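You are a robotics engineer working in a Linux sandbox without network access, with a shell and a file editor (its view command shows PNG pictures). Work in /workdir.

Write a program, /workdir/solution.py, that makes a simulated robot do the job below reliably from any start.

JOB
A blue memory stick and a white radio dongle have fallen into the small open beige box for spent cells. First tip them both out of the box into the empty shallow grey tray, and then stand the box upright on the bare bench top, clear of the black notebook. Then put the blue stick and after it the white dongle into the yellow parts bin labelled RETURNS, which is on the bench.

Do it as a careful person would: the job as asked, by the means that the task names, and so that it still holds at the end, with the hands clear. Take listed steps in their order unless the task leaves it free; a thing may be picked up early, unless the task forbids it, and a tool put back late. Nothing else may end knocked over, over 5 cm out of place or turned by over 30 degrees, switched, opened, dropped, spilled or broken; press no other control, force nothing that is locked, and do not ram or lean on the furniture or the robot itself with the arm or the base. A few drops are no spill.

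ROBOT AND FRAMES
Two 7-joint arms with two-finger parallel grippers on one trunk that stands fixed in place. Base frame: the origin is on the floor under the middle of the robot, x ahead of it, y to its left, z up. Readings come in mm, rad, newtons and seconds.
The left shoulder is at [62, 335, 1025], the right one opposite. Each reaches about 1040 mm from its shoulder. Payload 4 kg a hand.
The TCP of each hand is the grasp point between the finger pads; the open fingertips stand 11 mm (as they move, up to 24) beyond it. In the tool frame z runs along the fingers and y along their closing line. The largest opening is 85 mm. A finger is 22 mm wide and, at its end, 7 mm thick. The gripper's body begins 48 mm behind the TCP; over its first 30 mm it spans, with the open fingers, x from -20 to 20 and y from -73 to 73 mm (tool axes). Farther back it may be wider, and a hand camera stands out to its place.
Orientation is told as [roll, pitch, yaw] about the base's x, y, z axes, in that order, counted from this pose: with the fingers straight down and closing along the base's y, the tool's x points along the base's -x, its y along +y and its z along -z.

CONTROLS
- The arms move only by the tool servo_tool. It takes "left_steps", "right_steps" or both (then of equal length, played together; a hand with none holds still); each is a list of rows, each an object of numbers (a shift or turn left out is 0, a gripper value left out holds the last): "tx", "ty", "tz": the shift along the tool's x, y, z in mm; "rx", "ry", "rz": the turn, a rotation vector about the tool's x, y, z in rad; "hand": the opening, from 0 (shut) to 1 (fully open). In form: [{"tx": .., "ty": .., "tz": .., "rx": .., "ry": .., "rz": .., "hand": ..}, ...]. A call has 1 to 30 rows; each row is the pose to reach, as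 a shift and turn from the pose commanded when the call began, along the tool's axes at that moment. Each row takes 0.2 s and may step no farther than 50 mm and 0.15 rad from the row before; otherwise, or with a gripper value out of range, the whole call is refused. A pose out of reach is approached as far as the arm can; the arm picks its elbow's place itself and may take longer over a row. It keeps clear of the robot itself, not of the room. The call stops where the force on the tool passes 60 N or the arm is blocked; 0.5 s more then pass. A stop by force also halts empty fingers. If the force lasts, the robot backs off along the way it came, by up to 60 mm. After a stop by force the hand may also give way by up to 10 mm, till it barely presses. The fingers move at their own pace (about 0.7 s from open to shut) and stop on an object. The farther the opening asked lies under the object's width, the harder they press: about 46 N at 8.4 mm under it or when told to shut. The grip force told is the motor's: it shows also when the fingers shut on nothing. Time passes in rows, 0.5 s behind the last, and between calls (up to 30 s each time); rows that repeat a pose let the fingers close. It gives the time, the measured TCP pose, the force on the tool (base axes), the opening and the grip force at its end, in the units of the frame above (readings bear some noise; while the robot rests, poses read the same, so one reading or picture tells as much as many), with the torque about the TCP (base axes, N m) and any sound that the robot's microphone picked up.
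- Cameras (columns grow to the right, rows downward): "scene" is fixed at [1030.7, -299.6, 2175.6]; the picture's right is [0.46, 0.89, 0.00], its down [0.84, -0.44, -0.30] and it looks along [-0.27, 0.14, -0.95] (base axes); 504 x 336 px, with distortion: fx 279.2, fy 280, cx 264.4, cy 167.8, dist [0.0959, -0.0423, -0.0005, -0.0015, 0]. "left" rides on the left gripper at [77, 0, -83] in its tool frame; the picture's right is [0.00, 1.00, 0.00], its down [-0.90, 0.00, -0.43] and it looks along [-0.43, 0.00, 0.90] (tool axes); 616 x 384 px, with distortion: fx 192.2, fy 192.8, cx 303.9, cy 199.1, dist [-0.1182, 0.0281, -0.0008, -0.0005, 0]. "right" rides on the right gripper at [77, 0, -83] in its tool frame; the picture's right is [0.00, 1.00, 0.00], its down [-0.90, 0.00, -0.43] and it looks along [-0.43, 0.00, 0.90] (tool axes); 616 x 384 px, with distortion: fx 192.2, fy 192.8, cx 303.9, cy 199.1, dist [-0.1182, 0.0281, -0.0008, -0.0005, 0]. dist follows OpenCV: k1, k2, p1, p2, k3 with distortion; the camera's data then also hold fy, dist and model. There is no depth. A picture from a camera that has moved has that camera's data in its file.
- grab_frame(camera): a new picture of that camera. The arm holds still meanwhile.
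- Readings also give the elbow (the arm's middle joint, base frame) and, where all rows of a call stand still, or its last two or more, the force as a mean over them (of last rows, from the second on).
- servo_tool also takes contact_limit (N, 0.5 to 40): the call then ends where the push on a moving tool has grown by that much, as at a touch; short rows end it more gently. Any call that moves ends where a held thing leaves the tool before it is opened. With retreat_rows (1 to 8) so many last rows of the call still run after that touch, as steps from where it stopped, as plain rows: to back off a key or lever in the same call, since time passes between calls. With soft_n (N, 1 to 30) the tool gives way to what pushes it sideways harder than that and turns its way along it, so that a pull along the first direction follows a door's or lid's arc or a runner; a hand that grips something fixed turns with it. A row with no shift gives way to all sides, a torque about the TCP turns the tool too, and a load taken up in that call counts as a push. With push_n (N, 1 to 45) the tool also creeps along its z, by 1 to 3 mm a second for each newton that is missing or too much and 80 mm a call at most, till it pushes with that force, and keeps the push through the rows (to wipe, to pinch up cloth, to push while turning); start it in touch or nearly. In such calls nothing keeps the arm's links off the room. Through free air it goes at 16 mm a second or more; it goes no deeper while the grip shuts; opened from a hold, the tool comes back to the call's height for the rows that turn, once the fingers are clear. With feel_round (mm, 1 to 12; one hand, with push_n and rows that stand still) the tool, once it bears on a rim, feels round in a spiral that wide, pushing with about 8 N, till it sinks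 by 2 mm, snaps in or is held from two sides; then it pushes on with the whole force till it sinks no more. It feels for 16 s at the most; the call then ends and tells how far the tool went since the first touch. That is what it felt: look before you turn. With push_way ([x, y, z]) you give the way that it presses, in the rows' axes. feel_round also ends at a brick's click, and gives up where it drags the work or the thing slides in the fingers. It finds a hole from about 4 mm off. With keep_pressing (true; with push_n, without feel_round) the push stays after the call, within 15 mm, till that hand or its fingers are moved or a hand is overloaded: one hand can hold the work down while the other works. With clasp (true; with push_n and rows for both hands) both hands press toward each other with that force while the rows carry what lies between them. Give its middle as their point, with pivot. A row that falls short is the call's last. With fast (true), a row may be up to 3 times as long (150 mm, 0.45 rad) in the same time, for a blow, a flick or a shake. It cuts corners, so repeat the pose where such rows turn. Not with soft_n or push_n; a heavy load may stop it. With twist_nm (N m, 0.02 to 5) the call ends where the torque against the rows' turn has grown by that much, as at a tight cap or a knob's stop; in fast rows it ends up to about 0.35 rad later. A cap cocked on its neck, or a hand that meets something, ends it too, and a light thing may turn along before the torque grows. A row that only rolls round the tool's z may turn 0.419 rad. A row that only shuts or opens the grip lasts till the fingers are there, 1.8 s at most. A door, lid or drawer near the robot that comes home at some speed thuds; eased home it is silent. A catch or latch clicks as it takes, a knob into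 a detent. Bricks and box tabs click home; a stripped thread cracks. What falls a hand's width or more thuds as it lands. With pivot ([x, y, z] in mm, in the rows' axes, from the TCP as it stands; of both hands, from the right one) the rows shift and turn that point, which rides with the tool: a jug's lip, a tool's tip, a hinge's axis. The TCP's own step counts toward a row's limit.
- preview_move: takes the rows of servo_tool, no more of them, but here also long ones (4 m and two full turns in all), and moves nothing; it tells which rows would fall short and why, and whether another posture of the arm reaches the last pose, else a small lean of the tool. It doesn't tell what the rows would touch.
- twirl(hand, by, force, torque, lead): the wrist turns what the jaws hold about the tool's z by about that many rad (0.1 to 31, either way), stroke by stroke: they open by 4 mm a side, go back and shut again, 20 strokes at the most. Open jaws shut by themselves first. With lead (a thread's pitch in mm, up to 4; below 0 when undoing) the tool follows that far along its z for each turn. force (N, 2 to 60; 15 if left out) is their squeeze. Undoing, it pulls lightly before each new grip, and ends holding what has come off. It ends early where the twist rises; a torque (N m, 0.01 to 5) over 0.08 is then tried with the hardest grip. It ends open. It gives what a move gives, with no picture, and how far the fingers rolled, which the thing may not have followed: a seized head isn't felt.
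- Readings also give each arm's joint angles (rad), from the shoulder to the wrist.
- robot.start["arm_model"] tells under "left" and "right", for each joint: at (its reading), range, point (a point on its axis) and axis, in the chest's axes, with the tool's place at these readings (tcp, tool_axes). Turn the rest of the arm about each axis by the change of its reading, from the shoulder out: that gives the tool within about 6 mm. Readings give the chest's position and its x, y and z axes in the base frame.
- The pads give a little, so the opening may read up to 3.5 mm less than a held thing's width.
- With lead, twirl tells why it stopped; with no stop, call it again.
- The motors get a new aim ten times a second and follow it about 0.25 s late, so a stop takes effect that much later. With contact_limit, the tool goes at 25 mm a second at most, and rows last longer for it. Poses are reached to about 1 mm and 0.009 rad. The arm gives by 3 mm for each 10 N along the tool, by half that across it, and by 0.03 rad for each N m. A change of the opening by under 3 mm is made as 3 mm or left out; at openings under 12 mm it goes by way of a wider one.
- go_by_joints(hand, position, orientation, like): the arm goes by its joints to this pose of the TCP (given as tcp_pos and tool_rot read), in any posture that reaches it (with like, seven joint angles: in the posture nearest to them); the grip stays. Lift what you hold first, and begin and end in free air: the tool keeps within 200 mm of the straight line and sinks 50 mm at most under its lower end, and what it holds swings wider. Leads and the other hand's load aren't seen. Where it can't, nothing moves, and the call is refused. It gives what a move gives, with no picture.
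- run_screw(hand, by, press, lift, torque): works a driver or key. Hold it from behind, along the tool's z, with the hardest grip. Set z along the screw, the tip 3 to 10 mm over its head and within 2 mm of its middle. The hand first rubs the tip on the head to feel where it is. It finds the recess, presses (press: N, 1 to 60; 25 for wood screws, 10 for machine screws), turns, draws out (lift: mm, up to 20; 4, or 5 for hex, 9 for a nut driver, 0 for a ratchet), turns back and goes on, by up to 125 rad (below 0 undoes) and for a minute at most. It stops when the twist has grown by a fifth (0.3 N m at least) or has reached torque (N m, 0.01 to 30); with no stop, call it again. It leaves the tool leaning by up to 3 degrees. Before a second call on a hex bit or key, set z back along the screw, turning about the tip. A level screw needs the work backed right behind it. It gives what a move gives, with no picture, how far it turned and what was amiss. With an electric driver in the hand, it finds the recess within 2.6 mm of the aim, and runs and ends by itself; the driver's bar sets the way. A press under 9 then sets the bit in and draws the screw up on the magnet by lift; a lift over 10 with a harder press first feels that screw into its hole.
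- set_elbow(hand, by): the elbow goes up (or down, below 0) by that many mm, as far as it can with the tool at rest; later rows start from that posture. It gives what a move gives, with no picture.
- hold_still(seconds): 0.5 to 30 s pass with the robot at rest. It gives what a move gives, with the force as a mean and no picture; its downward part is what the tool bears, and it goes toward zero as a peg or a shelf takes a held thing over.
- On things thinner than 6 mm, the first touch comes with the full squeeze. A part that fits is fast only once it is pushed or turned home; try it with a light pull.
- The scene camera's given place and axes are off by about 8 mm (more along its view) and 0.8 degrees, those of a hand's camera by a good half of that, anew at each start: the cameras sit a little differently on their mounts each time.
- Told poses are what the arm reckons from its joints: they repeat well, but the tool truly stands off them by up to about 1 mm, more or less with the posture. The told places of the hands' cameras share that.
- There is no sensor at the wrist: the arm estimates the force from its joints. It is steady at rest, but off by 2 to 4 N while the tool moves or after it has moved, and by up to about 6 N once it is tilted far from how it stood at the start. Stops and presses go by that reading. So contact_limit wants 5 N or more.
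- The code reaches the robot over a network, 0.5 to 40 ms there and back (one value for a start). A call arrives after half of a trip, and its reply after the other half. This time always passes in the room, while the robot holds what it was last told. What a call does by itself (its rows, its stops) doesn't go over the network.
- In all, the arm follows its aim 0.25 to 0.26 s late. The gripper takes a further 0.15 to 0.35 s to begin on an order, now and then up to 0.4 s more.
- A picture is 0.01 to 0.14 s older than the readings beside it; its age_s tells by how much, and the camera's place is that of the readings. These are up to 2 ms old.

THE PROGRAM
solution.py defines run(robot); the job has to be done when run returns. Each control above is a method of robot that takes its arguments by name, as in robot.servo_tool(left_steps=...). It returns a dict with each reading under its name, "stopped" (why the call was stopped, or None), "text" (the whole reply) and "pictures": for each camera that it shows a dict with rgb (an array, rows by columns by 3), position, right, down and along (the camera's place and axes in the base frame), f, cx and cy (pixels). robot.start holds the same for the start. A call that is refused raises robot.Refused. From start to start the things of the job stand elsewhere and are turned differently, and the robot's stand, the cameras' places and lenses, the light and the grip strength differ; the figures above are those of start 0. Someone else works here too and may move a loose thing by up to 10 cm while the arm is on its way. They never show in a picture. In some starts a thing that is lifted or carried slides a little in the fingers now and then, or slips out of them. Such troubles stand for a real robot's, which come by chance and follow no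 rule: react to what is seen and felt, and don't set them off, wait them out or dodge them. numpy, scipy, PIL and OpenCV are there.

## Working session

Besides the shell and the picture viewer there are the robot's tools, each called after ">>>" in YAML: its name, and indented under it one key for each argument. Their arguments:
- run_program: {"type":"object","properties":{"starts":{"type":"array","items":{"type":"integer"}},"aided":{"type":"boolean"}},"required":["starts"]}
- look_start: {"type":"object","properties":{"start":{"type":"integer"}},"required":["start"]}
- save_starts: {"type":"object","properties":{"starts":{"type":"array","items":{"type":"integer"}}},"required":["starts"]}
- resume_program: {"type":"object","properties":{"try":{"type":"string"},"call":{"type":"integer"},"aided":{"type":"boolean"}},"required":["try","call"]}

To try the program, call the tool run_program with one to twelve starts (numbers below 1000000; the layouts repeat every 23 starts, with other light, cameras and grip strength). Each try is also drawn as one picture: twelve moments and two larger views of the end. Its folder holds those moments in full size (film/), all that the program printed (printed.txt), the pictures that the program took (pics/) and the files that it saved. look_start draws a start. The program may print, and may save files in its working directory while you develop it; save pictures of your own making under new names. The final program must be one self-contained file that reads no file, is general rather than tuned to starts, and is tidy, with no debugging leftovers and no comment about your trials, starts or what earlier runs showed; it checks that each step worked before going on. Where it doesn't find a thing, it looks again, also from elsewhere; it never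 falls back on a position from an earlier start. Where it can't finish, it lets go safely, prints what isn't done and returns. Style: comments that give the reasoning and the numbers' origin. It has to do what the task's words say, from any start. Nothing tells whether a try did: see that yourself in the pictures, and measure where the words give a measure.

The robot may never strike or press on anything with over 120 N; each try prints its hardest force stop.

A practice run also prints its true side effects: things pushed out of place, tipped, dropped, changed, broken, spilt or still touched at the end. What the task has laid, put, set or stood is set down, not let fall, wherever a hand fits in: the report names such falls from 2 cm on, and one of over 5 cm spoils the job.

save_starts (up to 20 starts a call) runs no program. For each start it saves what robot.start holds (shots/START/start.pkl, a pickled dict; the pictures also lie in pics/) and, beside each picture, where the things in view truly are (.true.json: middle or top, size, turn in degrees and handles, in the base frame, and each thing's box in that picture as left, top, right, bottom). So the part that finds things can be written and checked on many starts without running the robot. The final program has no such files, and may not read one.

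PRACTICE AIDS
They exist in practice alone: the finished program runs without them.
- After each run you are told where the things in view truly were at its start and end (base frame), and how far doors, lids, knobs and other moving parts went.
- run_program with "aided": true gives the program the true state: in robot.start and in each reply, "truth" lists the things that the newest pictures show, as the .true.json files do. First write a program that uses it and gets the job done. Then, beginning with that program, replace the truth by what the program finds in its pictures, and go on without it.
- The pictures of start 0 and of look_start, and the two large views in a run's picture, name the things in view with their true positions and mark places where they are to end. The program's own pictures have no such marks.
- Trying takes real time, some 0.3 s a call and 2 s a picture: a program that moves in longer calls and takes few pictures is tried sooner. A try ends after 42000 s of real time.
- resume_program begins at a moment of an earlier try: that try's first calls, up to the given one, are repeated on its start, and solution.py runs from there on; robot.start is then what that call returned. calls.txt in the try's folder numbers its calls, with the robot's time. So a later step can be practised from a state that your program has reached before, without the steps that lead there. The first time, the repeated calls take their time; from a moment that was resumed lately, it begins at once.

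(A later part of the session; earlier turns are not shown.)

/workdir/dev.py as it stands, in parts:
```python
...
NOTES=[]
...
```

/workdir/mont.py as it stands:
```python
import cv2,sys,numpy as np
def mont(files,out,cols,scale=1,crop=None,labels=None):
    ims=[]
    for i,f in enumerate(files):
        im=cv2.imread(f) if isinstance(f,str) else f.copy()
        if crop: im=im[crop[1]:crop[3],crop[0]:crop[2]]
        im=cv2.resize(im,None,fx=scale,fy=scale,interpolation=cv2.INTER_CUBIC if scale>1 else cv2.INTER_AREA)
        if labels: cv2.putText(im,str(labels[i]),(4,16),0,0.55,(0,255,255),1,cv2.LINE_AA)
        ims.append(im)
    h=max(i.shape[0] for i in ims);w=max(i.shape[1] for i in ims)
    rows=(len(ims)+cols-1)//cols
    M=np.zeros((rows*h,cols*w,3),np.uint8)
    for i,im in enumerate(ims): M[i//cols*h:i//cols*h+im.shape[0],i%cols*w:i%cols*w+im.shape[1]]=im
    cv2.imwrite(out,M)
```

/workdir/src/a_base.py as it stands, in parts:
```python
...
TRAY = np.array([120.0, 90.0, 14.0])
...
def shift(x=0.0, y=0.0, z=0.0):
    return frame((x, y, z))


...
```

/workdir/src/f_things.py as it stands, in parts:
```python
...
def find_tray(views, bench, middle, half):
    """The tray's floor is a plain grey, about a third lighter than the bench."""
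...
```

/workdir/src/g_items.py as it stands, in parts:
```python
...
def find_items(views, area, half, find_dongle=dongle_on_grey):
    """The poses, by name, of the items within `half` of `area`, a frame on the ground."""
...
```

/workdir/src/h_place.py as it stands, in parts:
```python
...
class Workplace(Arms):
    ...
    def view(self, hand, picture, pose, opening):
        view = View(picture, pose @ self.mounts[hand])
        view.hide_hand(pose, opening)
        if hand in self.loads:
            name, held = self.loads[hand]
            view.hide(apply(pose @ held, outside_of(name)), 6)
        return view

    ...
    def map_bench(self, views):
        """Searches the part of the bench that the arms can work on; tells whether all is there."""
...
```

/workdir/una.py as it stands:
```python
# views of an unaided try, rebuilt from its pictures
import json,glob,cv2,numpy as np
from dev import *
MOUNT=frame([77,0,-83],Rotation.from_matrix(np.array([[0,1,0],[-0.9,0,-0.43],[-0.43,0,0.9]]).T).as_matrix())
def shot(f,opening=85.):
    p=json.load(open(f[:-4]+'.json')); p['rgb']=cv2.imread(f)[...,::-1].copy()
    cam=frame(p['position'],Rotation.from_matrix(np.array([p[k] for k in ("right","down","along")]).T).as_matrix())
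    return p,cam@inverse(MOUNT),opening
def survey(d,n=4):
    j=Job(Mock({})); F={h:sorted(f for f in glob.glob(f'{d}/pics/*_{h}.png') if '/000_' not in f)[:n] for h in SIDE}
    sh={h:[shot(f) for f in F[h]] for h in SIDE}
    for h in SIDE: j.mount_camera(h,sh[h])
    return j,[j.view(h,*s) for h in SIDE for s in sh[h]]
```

>>> run_program:
  starts: [121,122,123,124,125,126,127,128,129,130,131,132]

```text
start 121: the program ran to its end; ended at 337 s after 188 calls; force stops 0; side effects: none; picture: runs/033_start121/film.png
truly, at the start (base frame, mm): spent cell box middle [480.0, 200.0, 953.0], turned 0.0 degrees; flashed board tray middle [530.0, -42.0, 917.0], turned 95.0 degrees; bench top top [630.0, -90.0, 910.0], turned -90.0 degrees; parts bin middle [441.0, -273.0, 972.0], turned 64.0 degrees; radio dongle middle [476.0, 200.0, 939.0], turned -90.0 degrees; notebook middle [490.0, 210.0, 916.0], turned -90.0 degrees; case lid middle [645.0, -150.0, 945.0], turned -90.0 degrees; field case middle [645.0, -150.0, 927.0], turned -90.0 degrees; pen middle [630.0, 30.0, 915.0], turned -78.0 degrees
truly, at the end (base frame, mm): spent cell box middle [484.0, 396.0, 940.0], turned -90.0 degrees; flashed board tray middle [530.0, -42.0, 917.0], turned 95.0 degrees; bench top top [630.0, -90.0, 910.0], turned -90.0 degrees; memory stick middle [445.0, -314.0, 918.0], turned 90.0 degrees; parts bin middle [441.0, -273.0, 972.0], turned 64.0 degrees; radio dongle middle [476.0, -256.0, 918.0], turned 130.0 degrees; microfibre cloth middle [563.0, 658.0, 921.0], its own corners [[453.0, 751.0, 922.0], [468.0, 554.0, 921.0], [666.0, 568.0, 921.0], [651.0, 765.0, 921.0]], 100% lying open; soldering iron middle [670.0, -571.0, 949.0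], turned -90.0 degrees; iron rest middle [670.0, -588.0, 937.0], turned -90.0 degrees; mug middle [750.0, 590.0, 967.0], turned 110.0 degrees; radio board middle [682.0, 442.0, 918.0], turned -88.0 degrees; iron cord middle [732.0, -506.0, 917.0]; blank board tray middle [710.0, 405.0, 917.0], turned -90.0 degrees; radio board middle [682.0, 368.0, 918.0], turned -93.0 degrees; radio board middle [739.0, 442.0, 918.0], turned -89.0 degrees
truly, parts that move: flash button slides from 0 (shut) to 2 (open) mm: -0 at the start, -0 to -0 on the way, -0 at the end; start button slides from 0 (shut) to 2 (open) mm: -0 at the start, -0 to -0 on the way, -0 at the end; sweep button slides from 0 (shut) to 2 (open) mm: -0 at the start, -0 to -0 on the way, -0 at the end; analyser switch turns from -12 (shut) to 12 (open) degrees: -12 at the start, -12 to -12 on the way, -12 at the end
The job is done.

start 122: the program ran to its end; ended at 350 s after 196 calls; force stops 0; side effects: none; picture: runs/033_start122/film.png
truly, at the start (base frame, mm): spent cell box middle [480.0, 250.0, 953.0], turned 0.0 degrees; flashed board tray middle [511.0, 2.0, 917.0], turned -145.0 degrees; bench top top [630.0, -40.0, 910.0], turned -90.0 degrees; parts bin middle [446.0, -203.0, 972.0], turned -94.0 degrees; radio dongle middle [476.0, 250.0, 939.0], turned -90.0 degrees; notebook middle [490.0, 260.0, 916.0], turned -90.0 degrees; case lid middle [645.0, -100.0, 945.0], turned -90.0 degrees; field case middle [645.0, -100.0, 927.0], turned -90.0 degrees; pen middle [630.0, 80.0, 915.0], turned -78.0 degrees; battery lead middle [685.0, 56.0, 934.0]; antenna middle [769.0, -23.0, 1042.0], turned -84.0 degrees
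truly, at the end (base frame, mm): spent cell box middle [504.0, 444.0, 940.0], turned 60.0 degrees; flashed board tray middle [511.0, 2.0, 917.0], turned -145.0 degrees; bench top top [630.0, -40.0, 910.0], turned -90.0 degrees; memory stick middle [401.0, -229.0, 918.0], turned 112.0 degrees; parts bin middle [446.0, -203.0, 972.0], turned -94.0 degrees; radio dongle middle [471.0, -216.0, 918.0], turned -59.0 degrees; microfibre cloth middle [563.0, 708.0, 921.0], its own corners [[453.0, 801.0, 922.0], [468.0, 604.0, 921.0], [666.0, 618.0, 921.0], [651.0, 815.0, 921.0]], 100% lying open; soldering iron middle [670.0, -521.0, 949.0], turned -90.0 degrees; iron rest middle [670.0, -538.0, 937.0], turned -90.0 degrees; radio board middle [682.0, 492.0, 918.0], turned -88.0 degrees; mug middle [750.0, 640.0, 967.0], turned 110.0 degrees; radio board middle [682.0, 418.0, 918.0], turned -93.0 degrees; blank board tray middle [710.0, 455.0, 917.0], turned -90.0 degrees; radio board middle [739.0, 492.0, 918.0], turned -89.0 degrees; iron cord middle [732.0, -456.0, 917.0]; notebook middle [490.0, 260.0, 916.0], turned -90.0 degrees
truly, parts that move: flash button slides from 0 (shut) to 2 (open) mm: -0 at the start, -0 to -0 on the way, -0 at the end; start button slides from 0 (shut) to 2 (open) mm: -0 at the start, -0 to -0 on the way, -0 at the end; analyser switch turns from -12 (shut) to 12 (open) degrees: -12 at the start, -12 to -12 on the way, -12 at the end; sweep button slides from 0 (shut) to 2 (open) mm: -0 at the start, -0 to -0 on the way, -0 at the end
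Setback: the dongle slipped out of the fingers.
The job is done.

start 123: the program ran to its end; ended at 343 s after 186 calls; force stops 0; side effects: none; picture: runs/033_start123/film.png
truly, at the start (base frame, mm): spent cell box middle [480.0, 200.0, 953.0], turned 0.0 degrees; flashed board tray middle [425.0, -103.0, 917.0], turned -49.0 degrees; bench top top [630.0, -90.0, 910.0], turned -90.0 degrees; memory stick middle [478.0, 200.0, 931.0], turned -90.0 degrees; parts bin middle [441.0, -365.0, 972.0], turned 143.0 degrees; radio dongle middle [476.0, 200.0, 939.0], turned -90.0 degrees; notebook middle [490.0, 210.0, 916.0], turned -90.0 degrees; case lid middle [645.0, -150.0, 945.0], turned -90.0 degrees; field case middle [645.0, -150.0, 927.0], turned -90.0 degrees; pen middle [630.0, 30.0, 915.0], turned -78.0 degrees
truly, at the end (base frame, mm): spent cell box middle [450.0, 397.0, 940.0], turned -90.0 degrees; flashed board tray middle [425.0, -103.0, 917.0], turned -49.0 degrees; bench top top [630.0, -90.0, 910.0], turned -90.0 degrees; memory stick middle [464.0, -299.0, 918.0], turned -166.0 degrees; parts bin middle [441.0, -365.0, 972.0], turned 143.0 degrees; radio dongle middle [449.0, -395.0, 918.0], turned 28.0 degrees; microfibre cloth middle [563.0, 658.0, 921.0], its own corners [[453.0, 751.0, 922.0], [468.0, 554.0, 921.0], [666.0, 568.0, 921.0], [651.0, 765.0, 921.0]], 100% lying open; soldering iron middle [670.0, -571.0, 949.0], turned -90.0 degrees; iron rest middle [670.0, -588.0, 937.0], turned -90.0 degrees; mug middle [750.0, 590.0, 967.0], turned 110.0 degrees; radio board middle [682.0, 442.0, 918.0], turned -88.0 degrees; iron cord middle [732.0, -506.0, 917.0]; blank board tray middle [710.0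, 405.0, 917.0], turned -90.0 degrees; radio board middle [682.0, 368.0, 918.0], turned -93.0 degrees; radio board middle [739.0, 442.0, 918.0], turned -89.0 degrees
truly, parts that move: flash button slides from 0 (shut) to 2 (open) mm: -0 at the start, -0 to -0 on the way, -0 at the end
The job is done.

start 124: the program ran to its end; ended at 467 s after 265 calls; force stops 0; side effects: none; picture: runs/033_start124/film.png
truly, at the start (base frame, mm): spent cell box middle [480.0, 150.0, 953.0], turned 0.0 degrees; flashed board tray middle [412.0, -52.0, 917.0], turned -118.0 degrees; bench top top [630.0, -140.0, 910.0], turned -90.0 degrees; parts bin middle [446.0, -484.0, 972.0], turned 23.0 degrees; radio dongle middle [476.0, 150.0, 939.0], turned -90.0 degrees; notebook middle [490.0, 160.0, 916.0], turned -90.0 degrees; case lid middle [645.0, -200.0, 945.0], turned -90.0 degrees; pen middle [630.0, -20.0, 915.0], turned -78.0 degrees
truly, at the end (base frame, mm): spent cell box middle [502.0, 348.0, 940.0], turned -90.0 degrees; flashed board tray middle [413.0, -50.0, 917.0], turned -118.0 degrees; bench top top [630.0, -140.0, 910.0], turned -90.0 degrees; memory stick middle [506.0, -610.0, 918.0], turned -107.0 degrees; parts bin middle [463.0, -558.0, 972.0], turned 23.0 degrees; radio dongle middle [438.0, -552.0, 918.0], turned 154.0 degrees; microfibre cloth middle [563.0, 608.0, 921.0], its own corners [[453.0, 701.0, 922.0], [468.0, 504.0, 921.0], [666.0, 518.0, 921.0], [651.0, 715.0, 921.0]], 100% lying open; soldering iron middle [670.0, -621.0, 949.0], turned -90.0 degrees; iron rest middle [670.0, -638.0, 937.0], turned -90.0 degrees; mug middle [750.0, 540.0, 967.0], turned 110.0 degrees; iron cord middle [732.0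, -556.0, 917.0]; radio board middle [682.0, 392.0, 918.0], turned -88.0 degrees
truly, parts that move: laptop enter key slides from 0 (shut) to 2 (open) mm: -0 at the start, -0 to -0 on the way, -0 at the end; laptop backspace key slides from 0 (shut) to 2 (open) mm: -0 at the start, -0 to -0 on the way, -0 at the end; laptop delete key slides from 0 (shut) to 2 (open) mm: -0 at the start, -0 to -0 on the way, -0 at the end; flash button slides from 0 (shut) to 2 (open) mm: -0 at the start, -0 to -0 on the way, -0 at the end; sweep button slides from 0 (shut) to 2 (open) mm: -0 at the start, -0 to -0 on the way, -0 at the end; analyser switch turns from -12 (shut) to 12 (open) degrees: -12 at the start, -12 to -12 on the way, -12 at the end; soldering station switch turns from -12 (shut) to 12 (open) degrees: -12 at the start, -12 to -12 on the way, -12 at the end; temperature dial turns from -60 (shut) to 60 (open) degrees: -60 at the start, -60 to -60 on the way, -60 at the end
Setback: the stick slipped out of the fingers.
Setback: the stick slipped out of the fingers.
The job is done.

start 125: the program ran to its end; ended at 361 s after 192 calls; force stops 0; side effects: none; picture: runs/033_start125/film.png
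truly, at the start (base frame, mm): spent cell box middle [530.0, 250.0, 953.0], turned 0.0 degrees; flashed board tray middle [513.0, 59.0, 917.0], turned -63.0 degrees; bench top top [680.0, -40.0, 910.0], turned -90.0 degrees; parts bin middle [480.0, -159.0, 972.0], turned -106.0 degrees; radio dongle middle [526.0, 250.0, 939.0], turned -90.0 degrees; notebook middle [540.0, 260.0, 916.0], turned -90.0 degrees
truly, at the end (base frame, mm): spent cell box middle [500.0, 447.0, 940.0], turned -74.0 degrees; flashed board tray middle [513.0, 59.0, 917.0], turned -63.0 degrees; bench top top [680.0, -40.0, 910.0], turned -90.0 degrees; memory stick middle [467.0, -129.0, 918.0], turned -171.0 degrees; parts bin middle [480.0, -159.0, 972.0], turned -106.0 degrees; radio dongle middle [429.0, -179.0, 918.0], turned 48.0 degrees; microfibre cloth middle [613.0, 708.0, 921.0], its own corners [[503.0, 801.0, 922.0], [518.0, 604.0, 921.0], [716.0, 618.0, 921.0], [701.0, 815.0, 921.0]], 100% lying open; soldering iron middle [720.0, -521.0, 949.0], turned -90.0 degrees; iron rest middle [720.0, -538.0, 937.0], turned -90.0 degrees; radio board middle [732.0, 492.0, 918.0], turned -88.0 degrees; mug middle [800.0, 640.0, 967.0], turned 110.0 degrees; radio board middle [732.0, 418.0, 918.0], turned -93.0 degrees
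truly, parts that move: flash button slides from 0 (shut) to 2 (open) mm: -0 at the start, -0 to -0 on the way, -0 at the end; start button slides from 0 (shut) to 2 (open) mm: -0 at the start, -0 to -0 on the way, -0 at the end; sweep button slides from 0 (shut) to 2 (open) mm: -0 at the start, -0 to -0 on the way, -0 at the end; analyser switch turns from -12 (shut) to 12 (open) degrees: -12 at the start, -12 to -12 on the way, -12 at the end
The job is done.

start 126: the program ran to its end; ended at 325 s after 183 calls; force stops 0; side effects: none; picture: runs/033_start126/film.png
truly, at the start (base frame, mm): spent cell box middle [480.0, 200.0, 953.0], turned 0.0 degrees; flashed board tray middle [508.0, 47.0, 917.0], turned 149.0 degrees; bench top top [630.0, -90.0, 910.0], turned -90.0 degrees; parts bin middle [499.0, -203.0, 972.0], turned -179.0 degrees; radio dongle middle [476.0, 200.0, 939.0], turned -90.0 degrees; notebook middle [490.0, 210.0, 916.0], turned -90.0 degrees; case lid middle [645.0, -150.0, 945.0], turned -90.0 degrees; pen middle [630.0, 30.0, 915.0], turned -78.0 degrees
truly, at the end (base frame, mm): spent cell box middle [449.0, 395.0, 940.0], turned -90.0 degrees; flashed board tray middle [508.0, 47.0, 917.0], turned 149.0 degrees; bench top top [630.0, -90.0, 910.0], turned -90.0 degrees; memory stick middle [533.0, -165.0, 918.0], turned -24.0 degrees; parts bin middle [499.0, -203.0, 972.0], turned -179.0 degrees; radio dongle middle [479.0, -219.0, 918.0], turned -129.0 degrees; microfibre cloth middle [563.0, 658.0, 921.0], its own corners [[453.0, 751.0, 922.0], [468.0, 554.0, 921.0], [666.0, 568.0, 921.0], [651.0, 765.0, 921.0]], 100% lying open; soldering iron middle [670.0, -571.0, 949.0], turned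 -90.0 degrees; iron rest middle [670.0, -588.0, 937.0], turned -90.0 degrees; mug middle [750.0, 590.0, 967.0], turned 110.0 degrees; radio board middle [682.0, 442.0, 918.0], turned -88.0 degrees; iron cord middle [732.0, -506.0, 917.0]; blank board tray middle [710.0, 405.0, 917.0], turned -90.0 degrees; radio board middle [682.0, 368.0, 918.0], turned -93.0 degrees; radio board middle [739.0, 442.0, 918.0], turned -89.0 degrees
truly, parts that move: flash button slides from 0 (shut) to 2 (open) mm: -0 at the start, -0 to -0 on the way, -0 at the end; start button slides from 0 (shut) to 2 (open) mm: -0 at the start, -0 to -0 on the way, -0 at the end; analyser switch turns from -12 (shut) to 12 (open) degrees: -12 at the start, -12 to -12 on the way, -12 at the end; sweep button slides from 0 (shut) to 2 (open) mm: -0 at the start, -0 to -0 on the way, -0 at the end
The job is done.

start 127: the program ran to its end; ended at 382 s after 214 calls; force stops 0; side effects: none; picture: runs/033_start127/film.png
truly, at the start (base frame, mm): spent cell box middle [580.0, 200.0, 953.0], turned 0.0 degrees; flashed board tray middle [576.0, -18.0, 917.0], turned -63.0 degrees; bench top top [730.0, -90.0, 910.0], turned -90.0 degrees; parts bin middle [546.0, -385.0, 972.0], turned -137.0 degrees; radio dongle middle [576.0, 200.0, 939.0], turned -90.0 degrees; notebook middle [590.0, 210.0, 916.0], turned -90.0 degrees
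truly, at the end (base frame, mm): spent cell box middle [601.0, 405.0, 940.0], turned 30.0 degrees; flashed board tray middle [576.0, -18.0, 917.0], turned -63.0 degrees; bench top top [730.0, -90.0, 910.0], turned -90.0 degrees; memory stick middle [556.0, -358.0, 918.0], turned -6.0 degrees; parts bin middle [546.0, -385.0, 972.0], turned -137.0 degrees; radio dongle middle [508.0, -371.0, 918.0], turned 172.0 degrees; microfibre cloth middle [663.0, 658.0, 921.0], its own corners [[553.0, 751.0, 922.0], [568.0, 554.0, 921.0], [766.0, 568.0, 921.0], [751.0, 765.0, 921.0]], 100% lying open; soldering iron middle [770.0, -571.0, 949.0], turned -90.0 degrees; iron rest middle [770.0, -588.0, 937.0], turned -90.0 degrees
truly, parts that move: flash button slides from 0 (shut) to 2 (open) mm: -0 at the start, -0 to -0 on the way, -0 at the end; start button slides from 0 (shut) to 2 (open) mm: -0 at the start, -0 to -0 on the way, -0 at the end; sweep button slides from 0 (shut) to 2 (open) mm: -0 at the start, -0 to -0 on the way, -0 at the end; analyser switch turns from -12 (shut) to 12 (open) degrees: -12 at the start, -12 to -12 on the way, -12 at the end
Setback: the stick slipped out of the fingers.
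The job is done.

start 128: the program ran to its end; ended at 264 s after 137 calls; force stops 0; side effects: none; picture: runs/033_start128/film.png
truly, at the start (base frame, mm): spent cell box middle [480.0, 150.0, 953.0], turned 0.0 degrees; flashed board tray middle [469.0, -36.0, 917.0], turned 60.0 degrees; bench top top [630.0, -140.0, 910.0], turned -90.0 degrees; parts bin middle [470.0, -453.0, 972.0], turned 45.0 degrees; radio dongle middle [476.0, 150.0, 939.0], turned -90.0 degrees; notebook middle [490.0, 160.0, 916.0], turned -90.0 degrees; case lid middle [645.0, -200.0, 945.0], turned -90.0 degrees; field case middle [645.0, -200.0, 927.0], turned -90.0 degrees; pen middle [630.0, -20.0, 915.0], turned -78.0 degrees
truly, at the end (base frame, mm): spent cell box middle [465.0, 347.0, 940.0], turned -90.0 degrees; flashed board tray middle [469.0, -36.0, 917.0], turned 60.0 degrees; bench top top [630.0, -140.0, 910.0], turned -90.0 degrees; parts bin middle [470.0, -453.0, 972.0], turned 45.0 degrees; radio dongle middle [470.0, -40.0, 926.0], turned 123.0 degrees; microfibre cloth middle [563.0, 608.0, 921.0], its own corners [[453.0, 701.0, 922.0], [468.0, 504.0, 921.0], [666.0, 518.0, 921.0], [651.0, 715.0, 921.0]], 100% lying open; soldering iron middle [670.0, -621.0, 949.0], turned -90.0 degrees; iron rest middle [670.0, -638.0, 937.0], turned -90.0 degrees; mug middle [750.0, 540.0, 967.0], turned 110.0 degrees; iron cord middle [732.0, -556.0, 917.0]; laptop enter key middle [533.0, 953.0, 948.0], slid to -0.0 (shut 0.0, open 2.0); laptop backspace key middle [570.0, 951.0, 948.0], slid to -0.0 (shut 0.0, open 2.0); radio board middle [682.0, 392.0, 918.0], turned -88.0 degrees
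truly, parts that move: laptop enter key slides from 0 (shut) to 2 (open) mm: -0 at the start, -0 to -0 on the way, -0 at the end; laptop backspace key slides from 0 (shut) to 2 (open) mm: -0 at the start, -0 to -0 on the way, -0 at the end; laptop delete key slides from 0 (shut) to 2 (open) mm: -0 at the start, -0 to -0 on the way, -0 at the end; flash button slides from 0 (shut) to 2 (open) mm: -0 at the start, -0 to -0 on the way, -0 at the end; start button slides from 0 (shut) to 2 (open) mm: -0 at the start, -0 to -0 on the way, -0 at the end; sweep button slides from 0 (shut) to 2 (open) mm: -0 at the start, -0 to -0 on the way, -0 at the end; analyser switch turns from -12 (shut) to 12 (open) degrees: -12 at the start, -12 to -12 on the way, -12 at the end
Setback: the hand finds no way into the tray.
Setback: the hand finds no way into the tray.
Setback: the hand finds no way into the tray.
Setback: the hand finds no way into the tray.
Setback: the hand finds no way into the tray.
Setback: the hand finds no way into the tray.
Setback: the hand finds no way into the tray.
Setback: the hand finds no way into the tray.
Setback: the hand finds no way into the tray.
Setback: the hand finds no way into the tray.
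Stopped: ten tries at it have failed. Not done: put the stick into the bin; put the dongle into the bin.

start 129: the program ran to its end; ended at 352 s after 198 calls; force stops 0; side effects: none; picture: runs/033_start129/film.png
truly, at the start (base frame, mm): spent cell box middle [580.0, 250.0, 953.0], turned 0.0 degrees; flashed board tray middle [560.0, 38.0, 917.0], turned -25.0 degrees; bench top top [730.0, -40.0, 910.0], turned -90.0 degrees; parts bin middle [515.0, -348.0, 972.0], turned -147.0 degrees; radio dongle middle [576.0, 250.0, 939.0], turned -90.0 degrees
truly, at the end (base frame, mm): spent cell box middle [547.0, 449.0, 940.0], turned -75.0 degrees; flashed board tray middle [560.0, 38.0, 917.0], turned -25.0 degrees; bench top top [730.0, -40.0, 910.0], turned -90.0 degrees; parts bin middle [515.0, -348.0, 972.0], turned -147.0 degrees; microfibre cloth middle [663.0, 708.0, 921.0], its own corners [[553.0, 801.0, 922.0], [568.0, 604.0, 921.0], [766.0, 618.0, 921.0], [751.0, 815.0, 921.0]], 100% lying open; soldering iron middle [770.0, -521.0, 949.0], turned -90.0 degrees; iron rest middle [770.0, -538.0, 937.0], turned -90.0 degrees
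truly, parts that move: flash button slides from 0 (shut) to 2 (open) mm: -0 at the start, -0 to -0 on the way, -0 at the end; start button slides from 0 (shut) to 2 (open) mm: -0 at the start, -0 to -0 on the way, -0 at the end; sweep button slides from 0 (shut) to 2 (open) mm: -0 at the start, -0 to -0 on the way, -0 at the end; analyser switch turns from -12 (shut) to 12 (open) degrees: -12 at the start, -12 to -12 on the way, -12 at the end
Setback: the dongle slipped out of the fingers.
The job is done.

start 130: the program ran to its end; ended at 687 s after 387 calls; force stops 0; side effects: none; picture: runs/033_start130/film.png
truly, at the start (base frame, mm): spent cell box middle [530.0, 200.0, 953.0], turned 0.0 degrees; flashed board tray middle [541.0, -50.0, 917.0], turned -118.0 degrees; bench top top [680.0, -90.0, 910.0], turned -90.0 degrees; memory stick middle [528.0, 200.0, 931.0], turned -90.0 degrees; parts bin middle [512.0, -297.0, 972.0], turned 81.0 degrees; radio dongle middle [526.0, 200.0, 939.0], turned -90.0 degrees; notebook middle [540.0, 210.0, 916.0], turned -90.0 degrees; case lid middle [695.0, -150.0, 945.0], turned -90.0 degrees
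truly, at the end (base frame, mm): spent cell box middle [498.0, 397.0, 940.0], turned -75.0 degrees; flashed board tray middle [541.0, -50.0, 917.0], turned -118.0 degrees; bench top top [680.0, -90.0, 910.0], turned -90.0 degrees; memory stick middle [626.0, -143.0, 914.0], turned -72.0 degrees; parts bin middle [512.0, -297.0, 973.0], turned 81.0 degrees; radio dongle middle [544.0, -72.0, 918.0], turned 129.0 degrees; microfibre cloth middle [613.0, 658.0, 921.0], its own corners [[503.0, 751.0, 922.0], [518.0, 554.0, 921.0], [716.0, 568.0, 921.0], [701.0, 765.0, 921.0]], 100% lying open; soldering iron middle [720.0, -571.0, 949.0], turned -90.0 degrees; iron rest middle [720.0, -588.0, 937.0], turned -90.0 degrees; mug middle [800.0, 590.0, 967.0], turned 110.0 degrees; radio board middle [732.0, 442.0, 918.0], turned -88.0 degrees
truly, parts that move: flash button slides from 0 (shut) to 2 (open) mm: -0 at the start, -0 to -0 on the way, -0 at the end; start button slides from 0 (shut) to 2 (open) mm: -0 at the start, -0 to -0 on the way, -0 at the end; sweep button slides from 0 (shut) to 2 (open) mm: -0 at the start, -0 to -0 on the way, -0 at the end
Setback: the stick slipped out of the fingers.
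Setback: the fingers missed the stick.
Setback: the fingers missed the stick.
Setback: the fingers missed the stick.
Setback: the fingers missed the stick.
Setback: the fingers missed the stick.
Setback: the fingers missed the stick.
Setback: the fingers missed the stick.
Setback: the fingers missed the stick.
Setback: the fingers missed the stick.
Stopped: ten tries at it have failed. Not done: put the stick into the bin; put the dongle into the bin.

start 131: the program ran to its end; ended at 338 s after 186 calls; force stops 0; side effects: none; picture: runs/033_start131/film.png
truly, at the start (base frame, mm): spent cell box middle [480.0, 150.0, 953.0], turned 0.0 degrees; flashed board tray middle [501.0, -3.0, 917.0], turned 37.0 degrees; bench top top [630.0, -140.0, 910.0], turned -90.0 degrees; memory stick middle [478.0, 150.0, 931.0], turned -90.0 degrees; parts bin middle [448.0, -234.0, 972.0], turned 38.0 degrees; radio dongle middle [476.0, 150.0, 939.0], turned -90.0 degrees; notebook middle [490.0, 160.0, 916.0], turned -90.0 degrees; case lid middle [645.0, -200.0, 945.0], turned -90.0 degrees; pen middle [630.0, -20.0, 915.0], turned -78.0 degrees; field case middle [645.0, -200.0, 927.0], turned -90.0 degrees; battery lead middle [685.0, -44.0, 934.0]
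truly, at the end (base frame, mm): spent cell box middle [466.0, 346.0, 940.0], turned -90.0 degrees; flashed board tray middle [501.0, -3.0, 917.0], turned 37.0 degrees; bench top top [630.0, -140.0, 910.0], turned -90.0 degrees; memory stick middle [444.0, -259.0, 918.0], turned 89.0 degrees; parts bin middle [448.0, -234.0, 972.0], turned 38.0 degrees; radio dongle middle [453.0, -210.0, 918.0], turned -92.0 degrees; microfibre cloth middle [563.0, 608.0, 921.0], its own corners [[453.0, 701.0, 922.0], [468.0, 504.0, 921.0], [666.0, 518.0, 921.0], [651.0, 715.0, 921.0]], 100% lying open; soldering iron middle [670.0, -621.0, 949.0], turned -90.0 degrees; iron rest middle [670.0, -638.0, 937.0], turned -90.0 degrees; mug middle [750.0, 540.0, 967.0], turned 110.0 degrees; iron cord middle [732.0, -556.0, 917.0]; radio board middle [682.0, 392.0, 918.0], turned -88.0 degrees
truly, parts that move: laptop enter key slides from 0 (shut) to 2 (open) mm: -0 at the start, -0 to -0 on the way, -0 at the end; laptop backspace key slides from 0 (shut) to 2 (open) mm: -0 at the start, -0 to -0 on the way, -0 at the end; laptop delete key slides from 0 (shut) to 2 (open) mm: -0 at the start, -0 to -0 on the way, -0 at the end; start button slides from 0 (shut) to 2 (open) mm: -0 at the start, -0 to -0 on the way, -0 at the end; analyser switch turns from -12 (shut) to 12 (open) degrees: -12 at the start, -12 to -12 on the way, -12 at the end; sweep button slides from 0 (shut) to 2 (open) mm: -0 at the start, -0 to -0 on the way, -0 at the end
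The job is done.

start 132: the program ran to its end; ended at 333 s after 185 calls; force stops 0; side effects: none; picture: runs/033_start132/film.png
truly, at the start (base frame, mm): spent cell box middle [480.0, 200.0, 953.0], turned 0.0 degrees; flashed board tray middle [424.0, -144.0, 917.0], turned -55.0 degrees; bench top top [630.0, -90.0, 910.0], turned -90.0 degrees; parts bin middle [482.0, -441.0, 972.0], turned 60.0 degrees; radio dongle middle [476.0, 200.0, 939.0], turned -90.0 degrees; notebook middle [490.0, 210.0, 916.0], turned -90.0 degrees; case lid middle [645.0, -150.0, 945.0], turned -90.0 degrees; pen middle [630.0, 30.0, 915.0], turned -78.0 degrees; field case middle [645.0, -150.0, 927.0], turned -90.0 degrees
truly, at the end (base frame, mm): spent cell box middle [448.0, 396.0, 940.0], turned -90.0 degrees; flashed board tray middle [423.0, -144.0, 917.0], turned -55.0 degrees; bench top top [630.0, -90.0, 910.0], turned -90.0 degrees; memory stick middle [548.0, -454.0, 918.0], turned -69.0 degrees; parts bin middle [482.0, -441.0, 972.0], turned 60.0 degrees; radio dongle middle [456.0, -451.0, 918.0], turned -53.0 degrees; microfibre cloth middle [563.0, 658.0, 921.0], its own corners [[453.0, 751.0, 922.0], [468.0, 554.0, 921.0], [666.0, 568.0, 921.0], [651.0, 765.0, 921.0]], 100% lying open; soldering iron middle [670.0, -571.0, 949.0], turned -90.0 degrees; iron rest middle [670.0, -588.0, 937.0], turned -90.0 degrees; mug middle [750.0, 590.0, 967.0], turned 110.0 degrees; radio board middle [682.0, 442.0, 918.0], turned -88.0 degrees; iron cord middle [732.0, -506.0, 917.0]; blank board tray middle [710.0, 405.0, 917.0], turned -90.0 degrees; radio board middle [682.0, 368.0, 918.0], turned -93.0 degrees; radio board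 middle [739.0, 442.0, 918.0], turned -89.0 degrees
truly, parts that move: flash button slides from 0 (shut) to 2 (open) mm: -0 at the start, -0 to -0 on the way, -0 at the end
The job is done.
```

```bash
cd /workdir; tail -42 runs/033_start128/calls.txt | cut -c1-60 | tr '\n' ';'; echo; ls runs/033_start128/pics | grep png | tail -12 | tr '\n' ' '; echo; ls runs/033_start130/pics | grep png | sed -n '30,70p' | tr '\n' ' '; sed -n '125,200p' runs/033_start130/calls.txt | awk '{printf "%s:%s ",$1,substr($4,1,5)}'
python3 - <<'EOF'
import glob,mont
F=sorted(glob.glob('runs/033_start128/pics/*.png'))[-4:]
mont.mont(F,'m1.png',2,1.0)
EOF
```

```text
96 174.1 s servo_tool;97 176.0 s servo_tool;98 176.8 s servo_tool;99 176.8 s grab_frame;100 181.8 s servo_tool;101 183.1 s servo_tool;102 185.2 s servo_tool;103 186.9 s servo_tool;104 197.4 s go_by_joints;105 197.4 s preview_move;106 199.7 s servo_tool;107 199.7 s grab_frame;108 200.8 s servo_tool;109 200.9 s grab_frame;110 203.0 s servo_tool;111 205.1 s go_by_joints;112 205.2 s preview_move;113 206.7 s servo_tool;114 206.7 s grab_frame;115 208.2 s servo_tool;116 208.2 s grab_frame;117 210.6 s servo_tool;118 210.7 s preview_move;119 215.0 s servo_tool;120 215.1 s grab_frame;121 216.4 s servo_tool;122 216.4 s grab_frame;123 217.7 s servo_tool;124 217.7 s grab_frame;125 219.1 s servo_tool;126 219.1 s grab_frame;127 229.8 s servo_tool;128 229.8 s preview_move;129 232.5 s servo_tool;130 233.6 s servo_tool;131 236.1 s servo_tool;132 237.9 s servo_tool;133 239.4 s servo_tool;134 253.1 s servo_tool;135 254.4 s servo_tool;136 256.3 s servo_tool;137 264.1 s go_by_joints;
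102_left.png 104_left.png 105_left.png 118_left.png 128_left.png 130_left.png 135_right.png 138_right.png 142_right.png 144_right.png 146_right.png 148_right.png 
118_left.png 128_left.png 130_left.png 135_right.png 138_right.png 142_right.png 144_right.png 146_right.png 148_right.png 164_right.png 167_right.png 171_right.png 173_right.png 175_right.png 177_right.png 194_right.png 196_right.png 200_right.png 202_right.png 204_right.png 206_right.png 224_right.png 226_right.png 230_right.png 232_right.png 234_right.png 236_right.png 254_right.png 256_right.png 260_right.png 262_right.png 264_right.png 266_right.png 284_right.png 286_right.png 290_right.png 292_right.png 294_right.png 296_right.png 313_right.png 315_right.png 125:grab_ 126:servo 127:previ 128:servo 129:servo 130:servo 131:servo 132:servo 133:previ 134:servo 135:servo 136:go_by 137:previ 138:servo 139:grab_ 140:servo 141:grab_ 142:servo 143:previ 144:servo 145:grab_ 146:servo 147:grab_ 148:servo 149:grab_ 150:servo 151:grab_ 152:servo 153:previ 154:servo 155:servo 156:servo 157:servo 158:servo 159:servo 160:servo 161:servo 162:servo 163:go_by 164:previ 165:servo 166:grab_ 167:servo 168:grab_ 169:servo 170:previ 171:servo 172:grab_ 173:servo 174:grab_ 175:servo 176:grab_ 177:servo 178:grab_ 179:servo 180:previ 181:servo 182:servo 183:servo 184:servo 185:servo 186:servo 187:servo 188:servo 189:servo 190:servo 191:go_by 192:previ 193:servo 194:grab_ 195:servo 196:grab_ 197:servo 198:previ 199:servo 200:grab_ 
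```

View /workdir/m1.png

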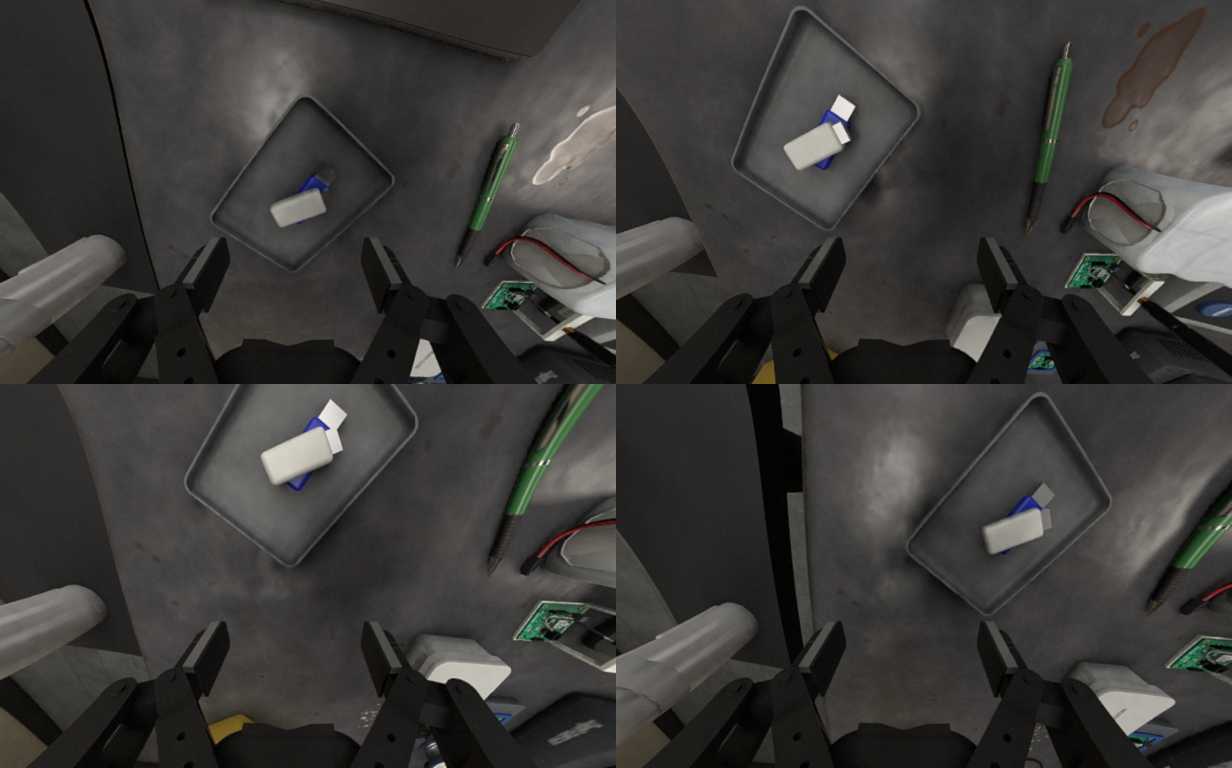

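```bash
cd /workdir && python3 - <<'EOF'
from una import *
import mont
d='runs/033_start130'
F=[f'{d}/pics/{n}_right.png' for n in (171,173,175,177)]
mont.mont(F,'m1.png',2,1.0)
j,V=survey(d); print(j.map_bench(V))
for ns in ((171,173,175,177),(200,202,204,206),(230,232,234,236)):
    views=[j.view('right',*shot(f'{d}/pics/{n}_right.png')) for n in ns]
    tray=find_tray(views,910,j.places['tray'][:2,3],np.array([30,30])); NOTES.clear()
    f=find_items(views,tray@shift(z=3),TRAY[:2]/2); print(tray[:3,3],{k:(p[:3,3].round(),Rotation.from_matrix(p[:3,:3]).as_euler('ZYX',degrees=True).round()) for k,p in f.items()},NOTES)
EOF
```

```text
True
[541.97 -50.51 909.69] {'stick': (array([ 589., -143.,  941.]), array([ 66., -33.,  71.])), 'dongle': (array([545., -73., 917.]), array([39., -0., -0.]))} ['stick strength 0.12', 'dongle strength 0.65']
[542.02 -50.41 909.74] {'stick': (array([ 589., -143.,  942.]), array([ 68., -31.,  69.])), 'dongle': (array([545., -72., 917.]), array([39., -0., -0.]))} ['stick strength 0.12', 'dongle strength 0.66']
[542.08 -50.56 909.72] {'stick': (array([ 589., -143.,  941.]), array([ 68., -33.,  70.])), 'dongle': (array([545., -73., 917.]), array([39., -0., -0.]))} ['stick strength 0.12', 'dongle strength 0.66']
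```

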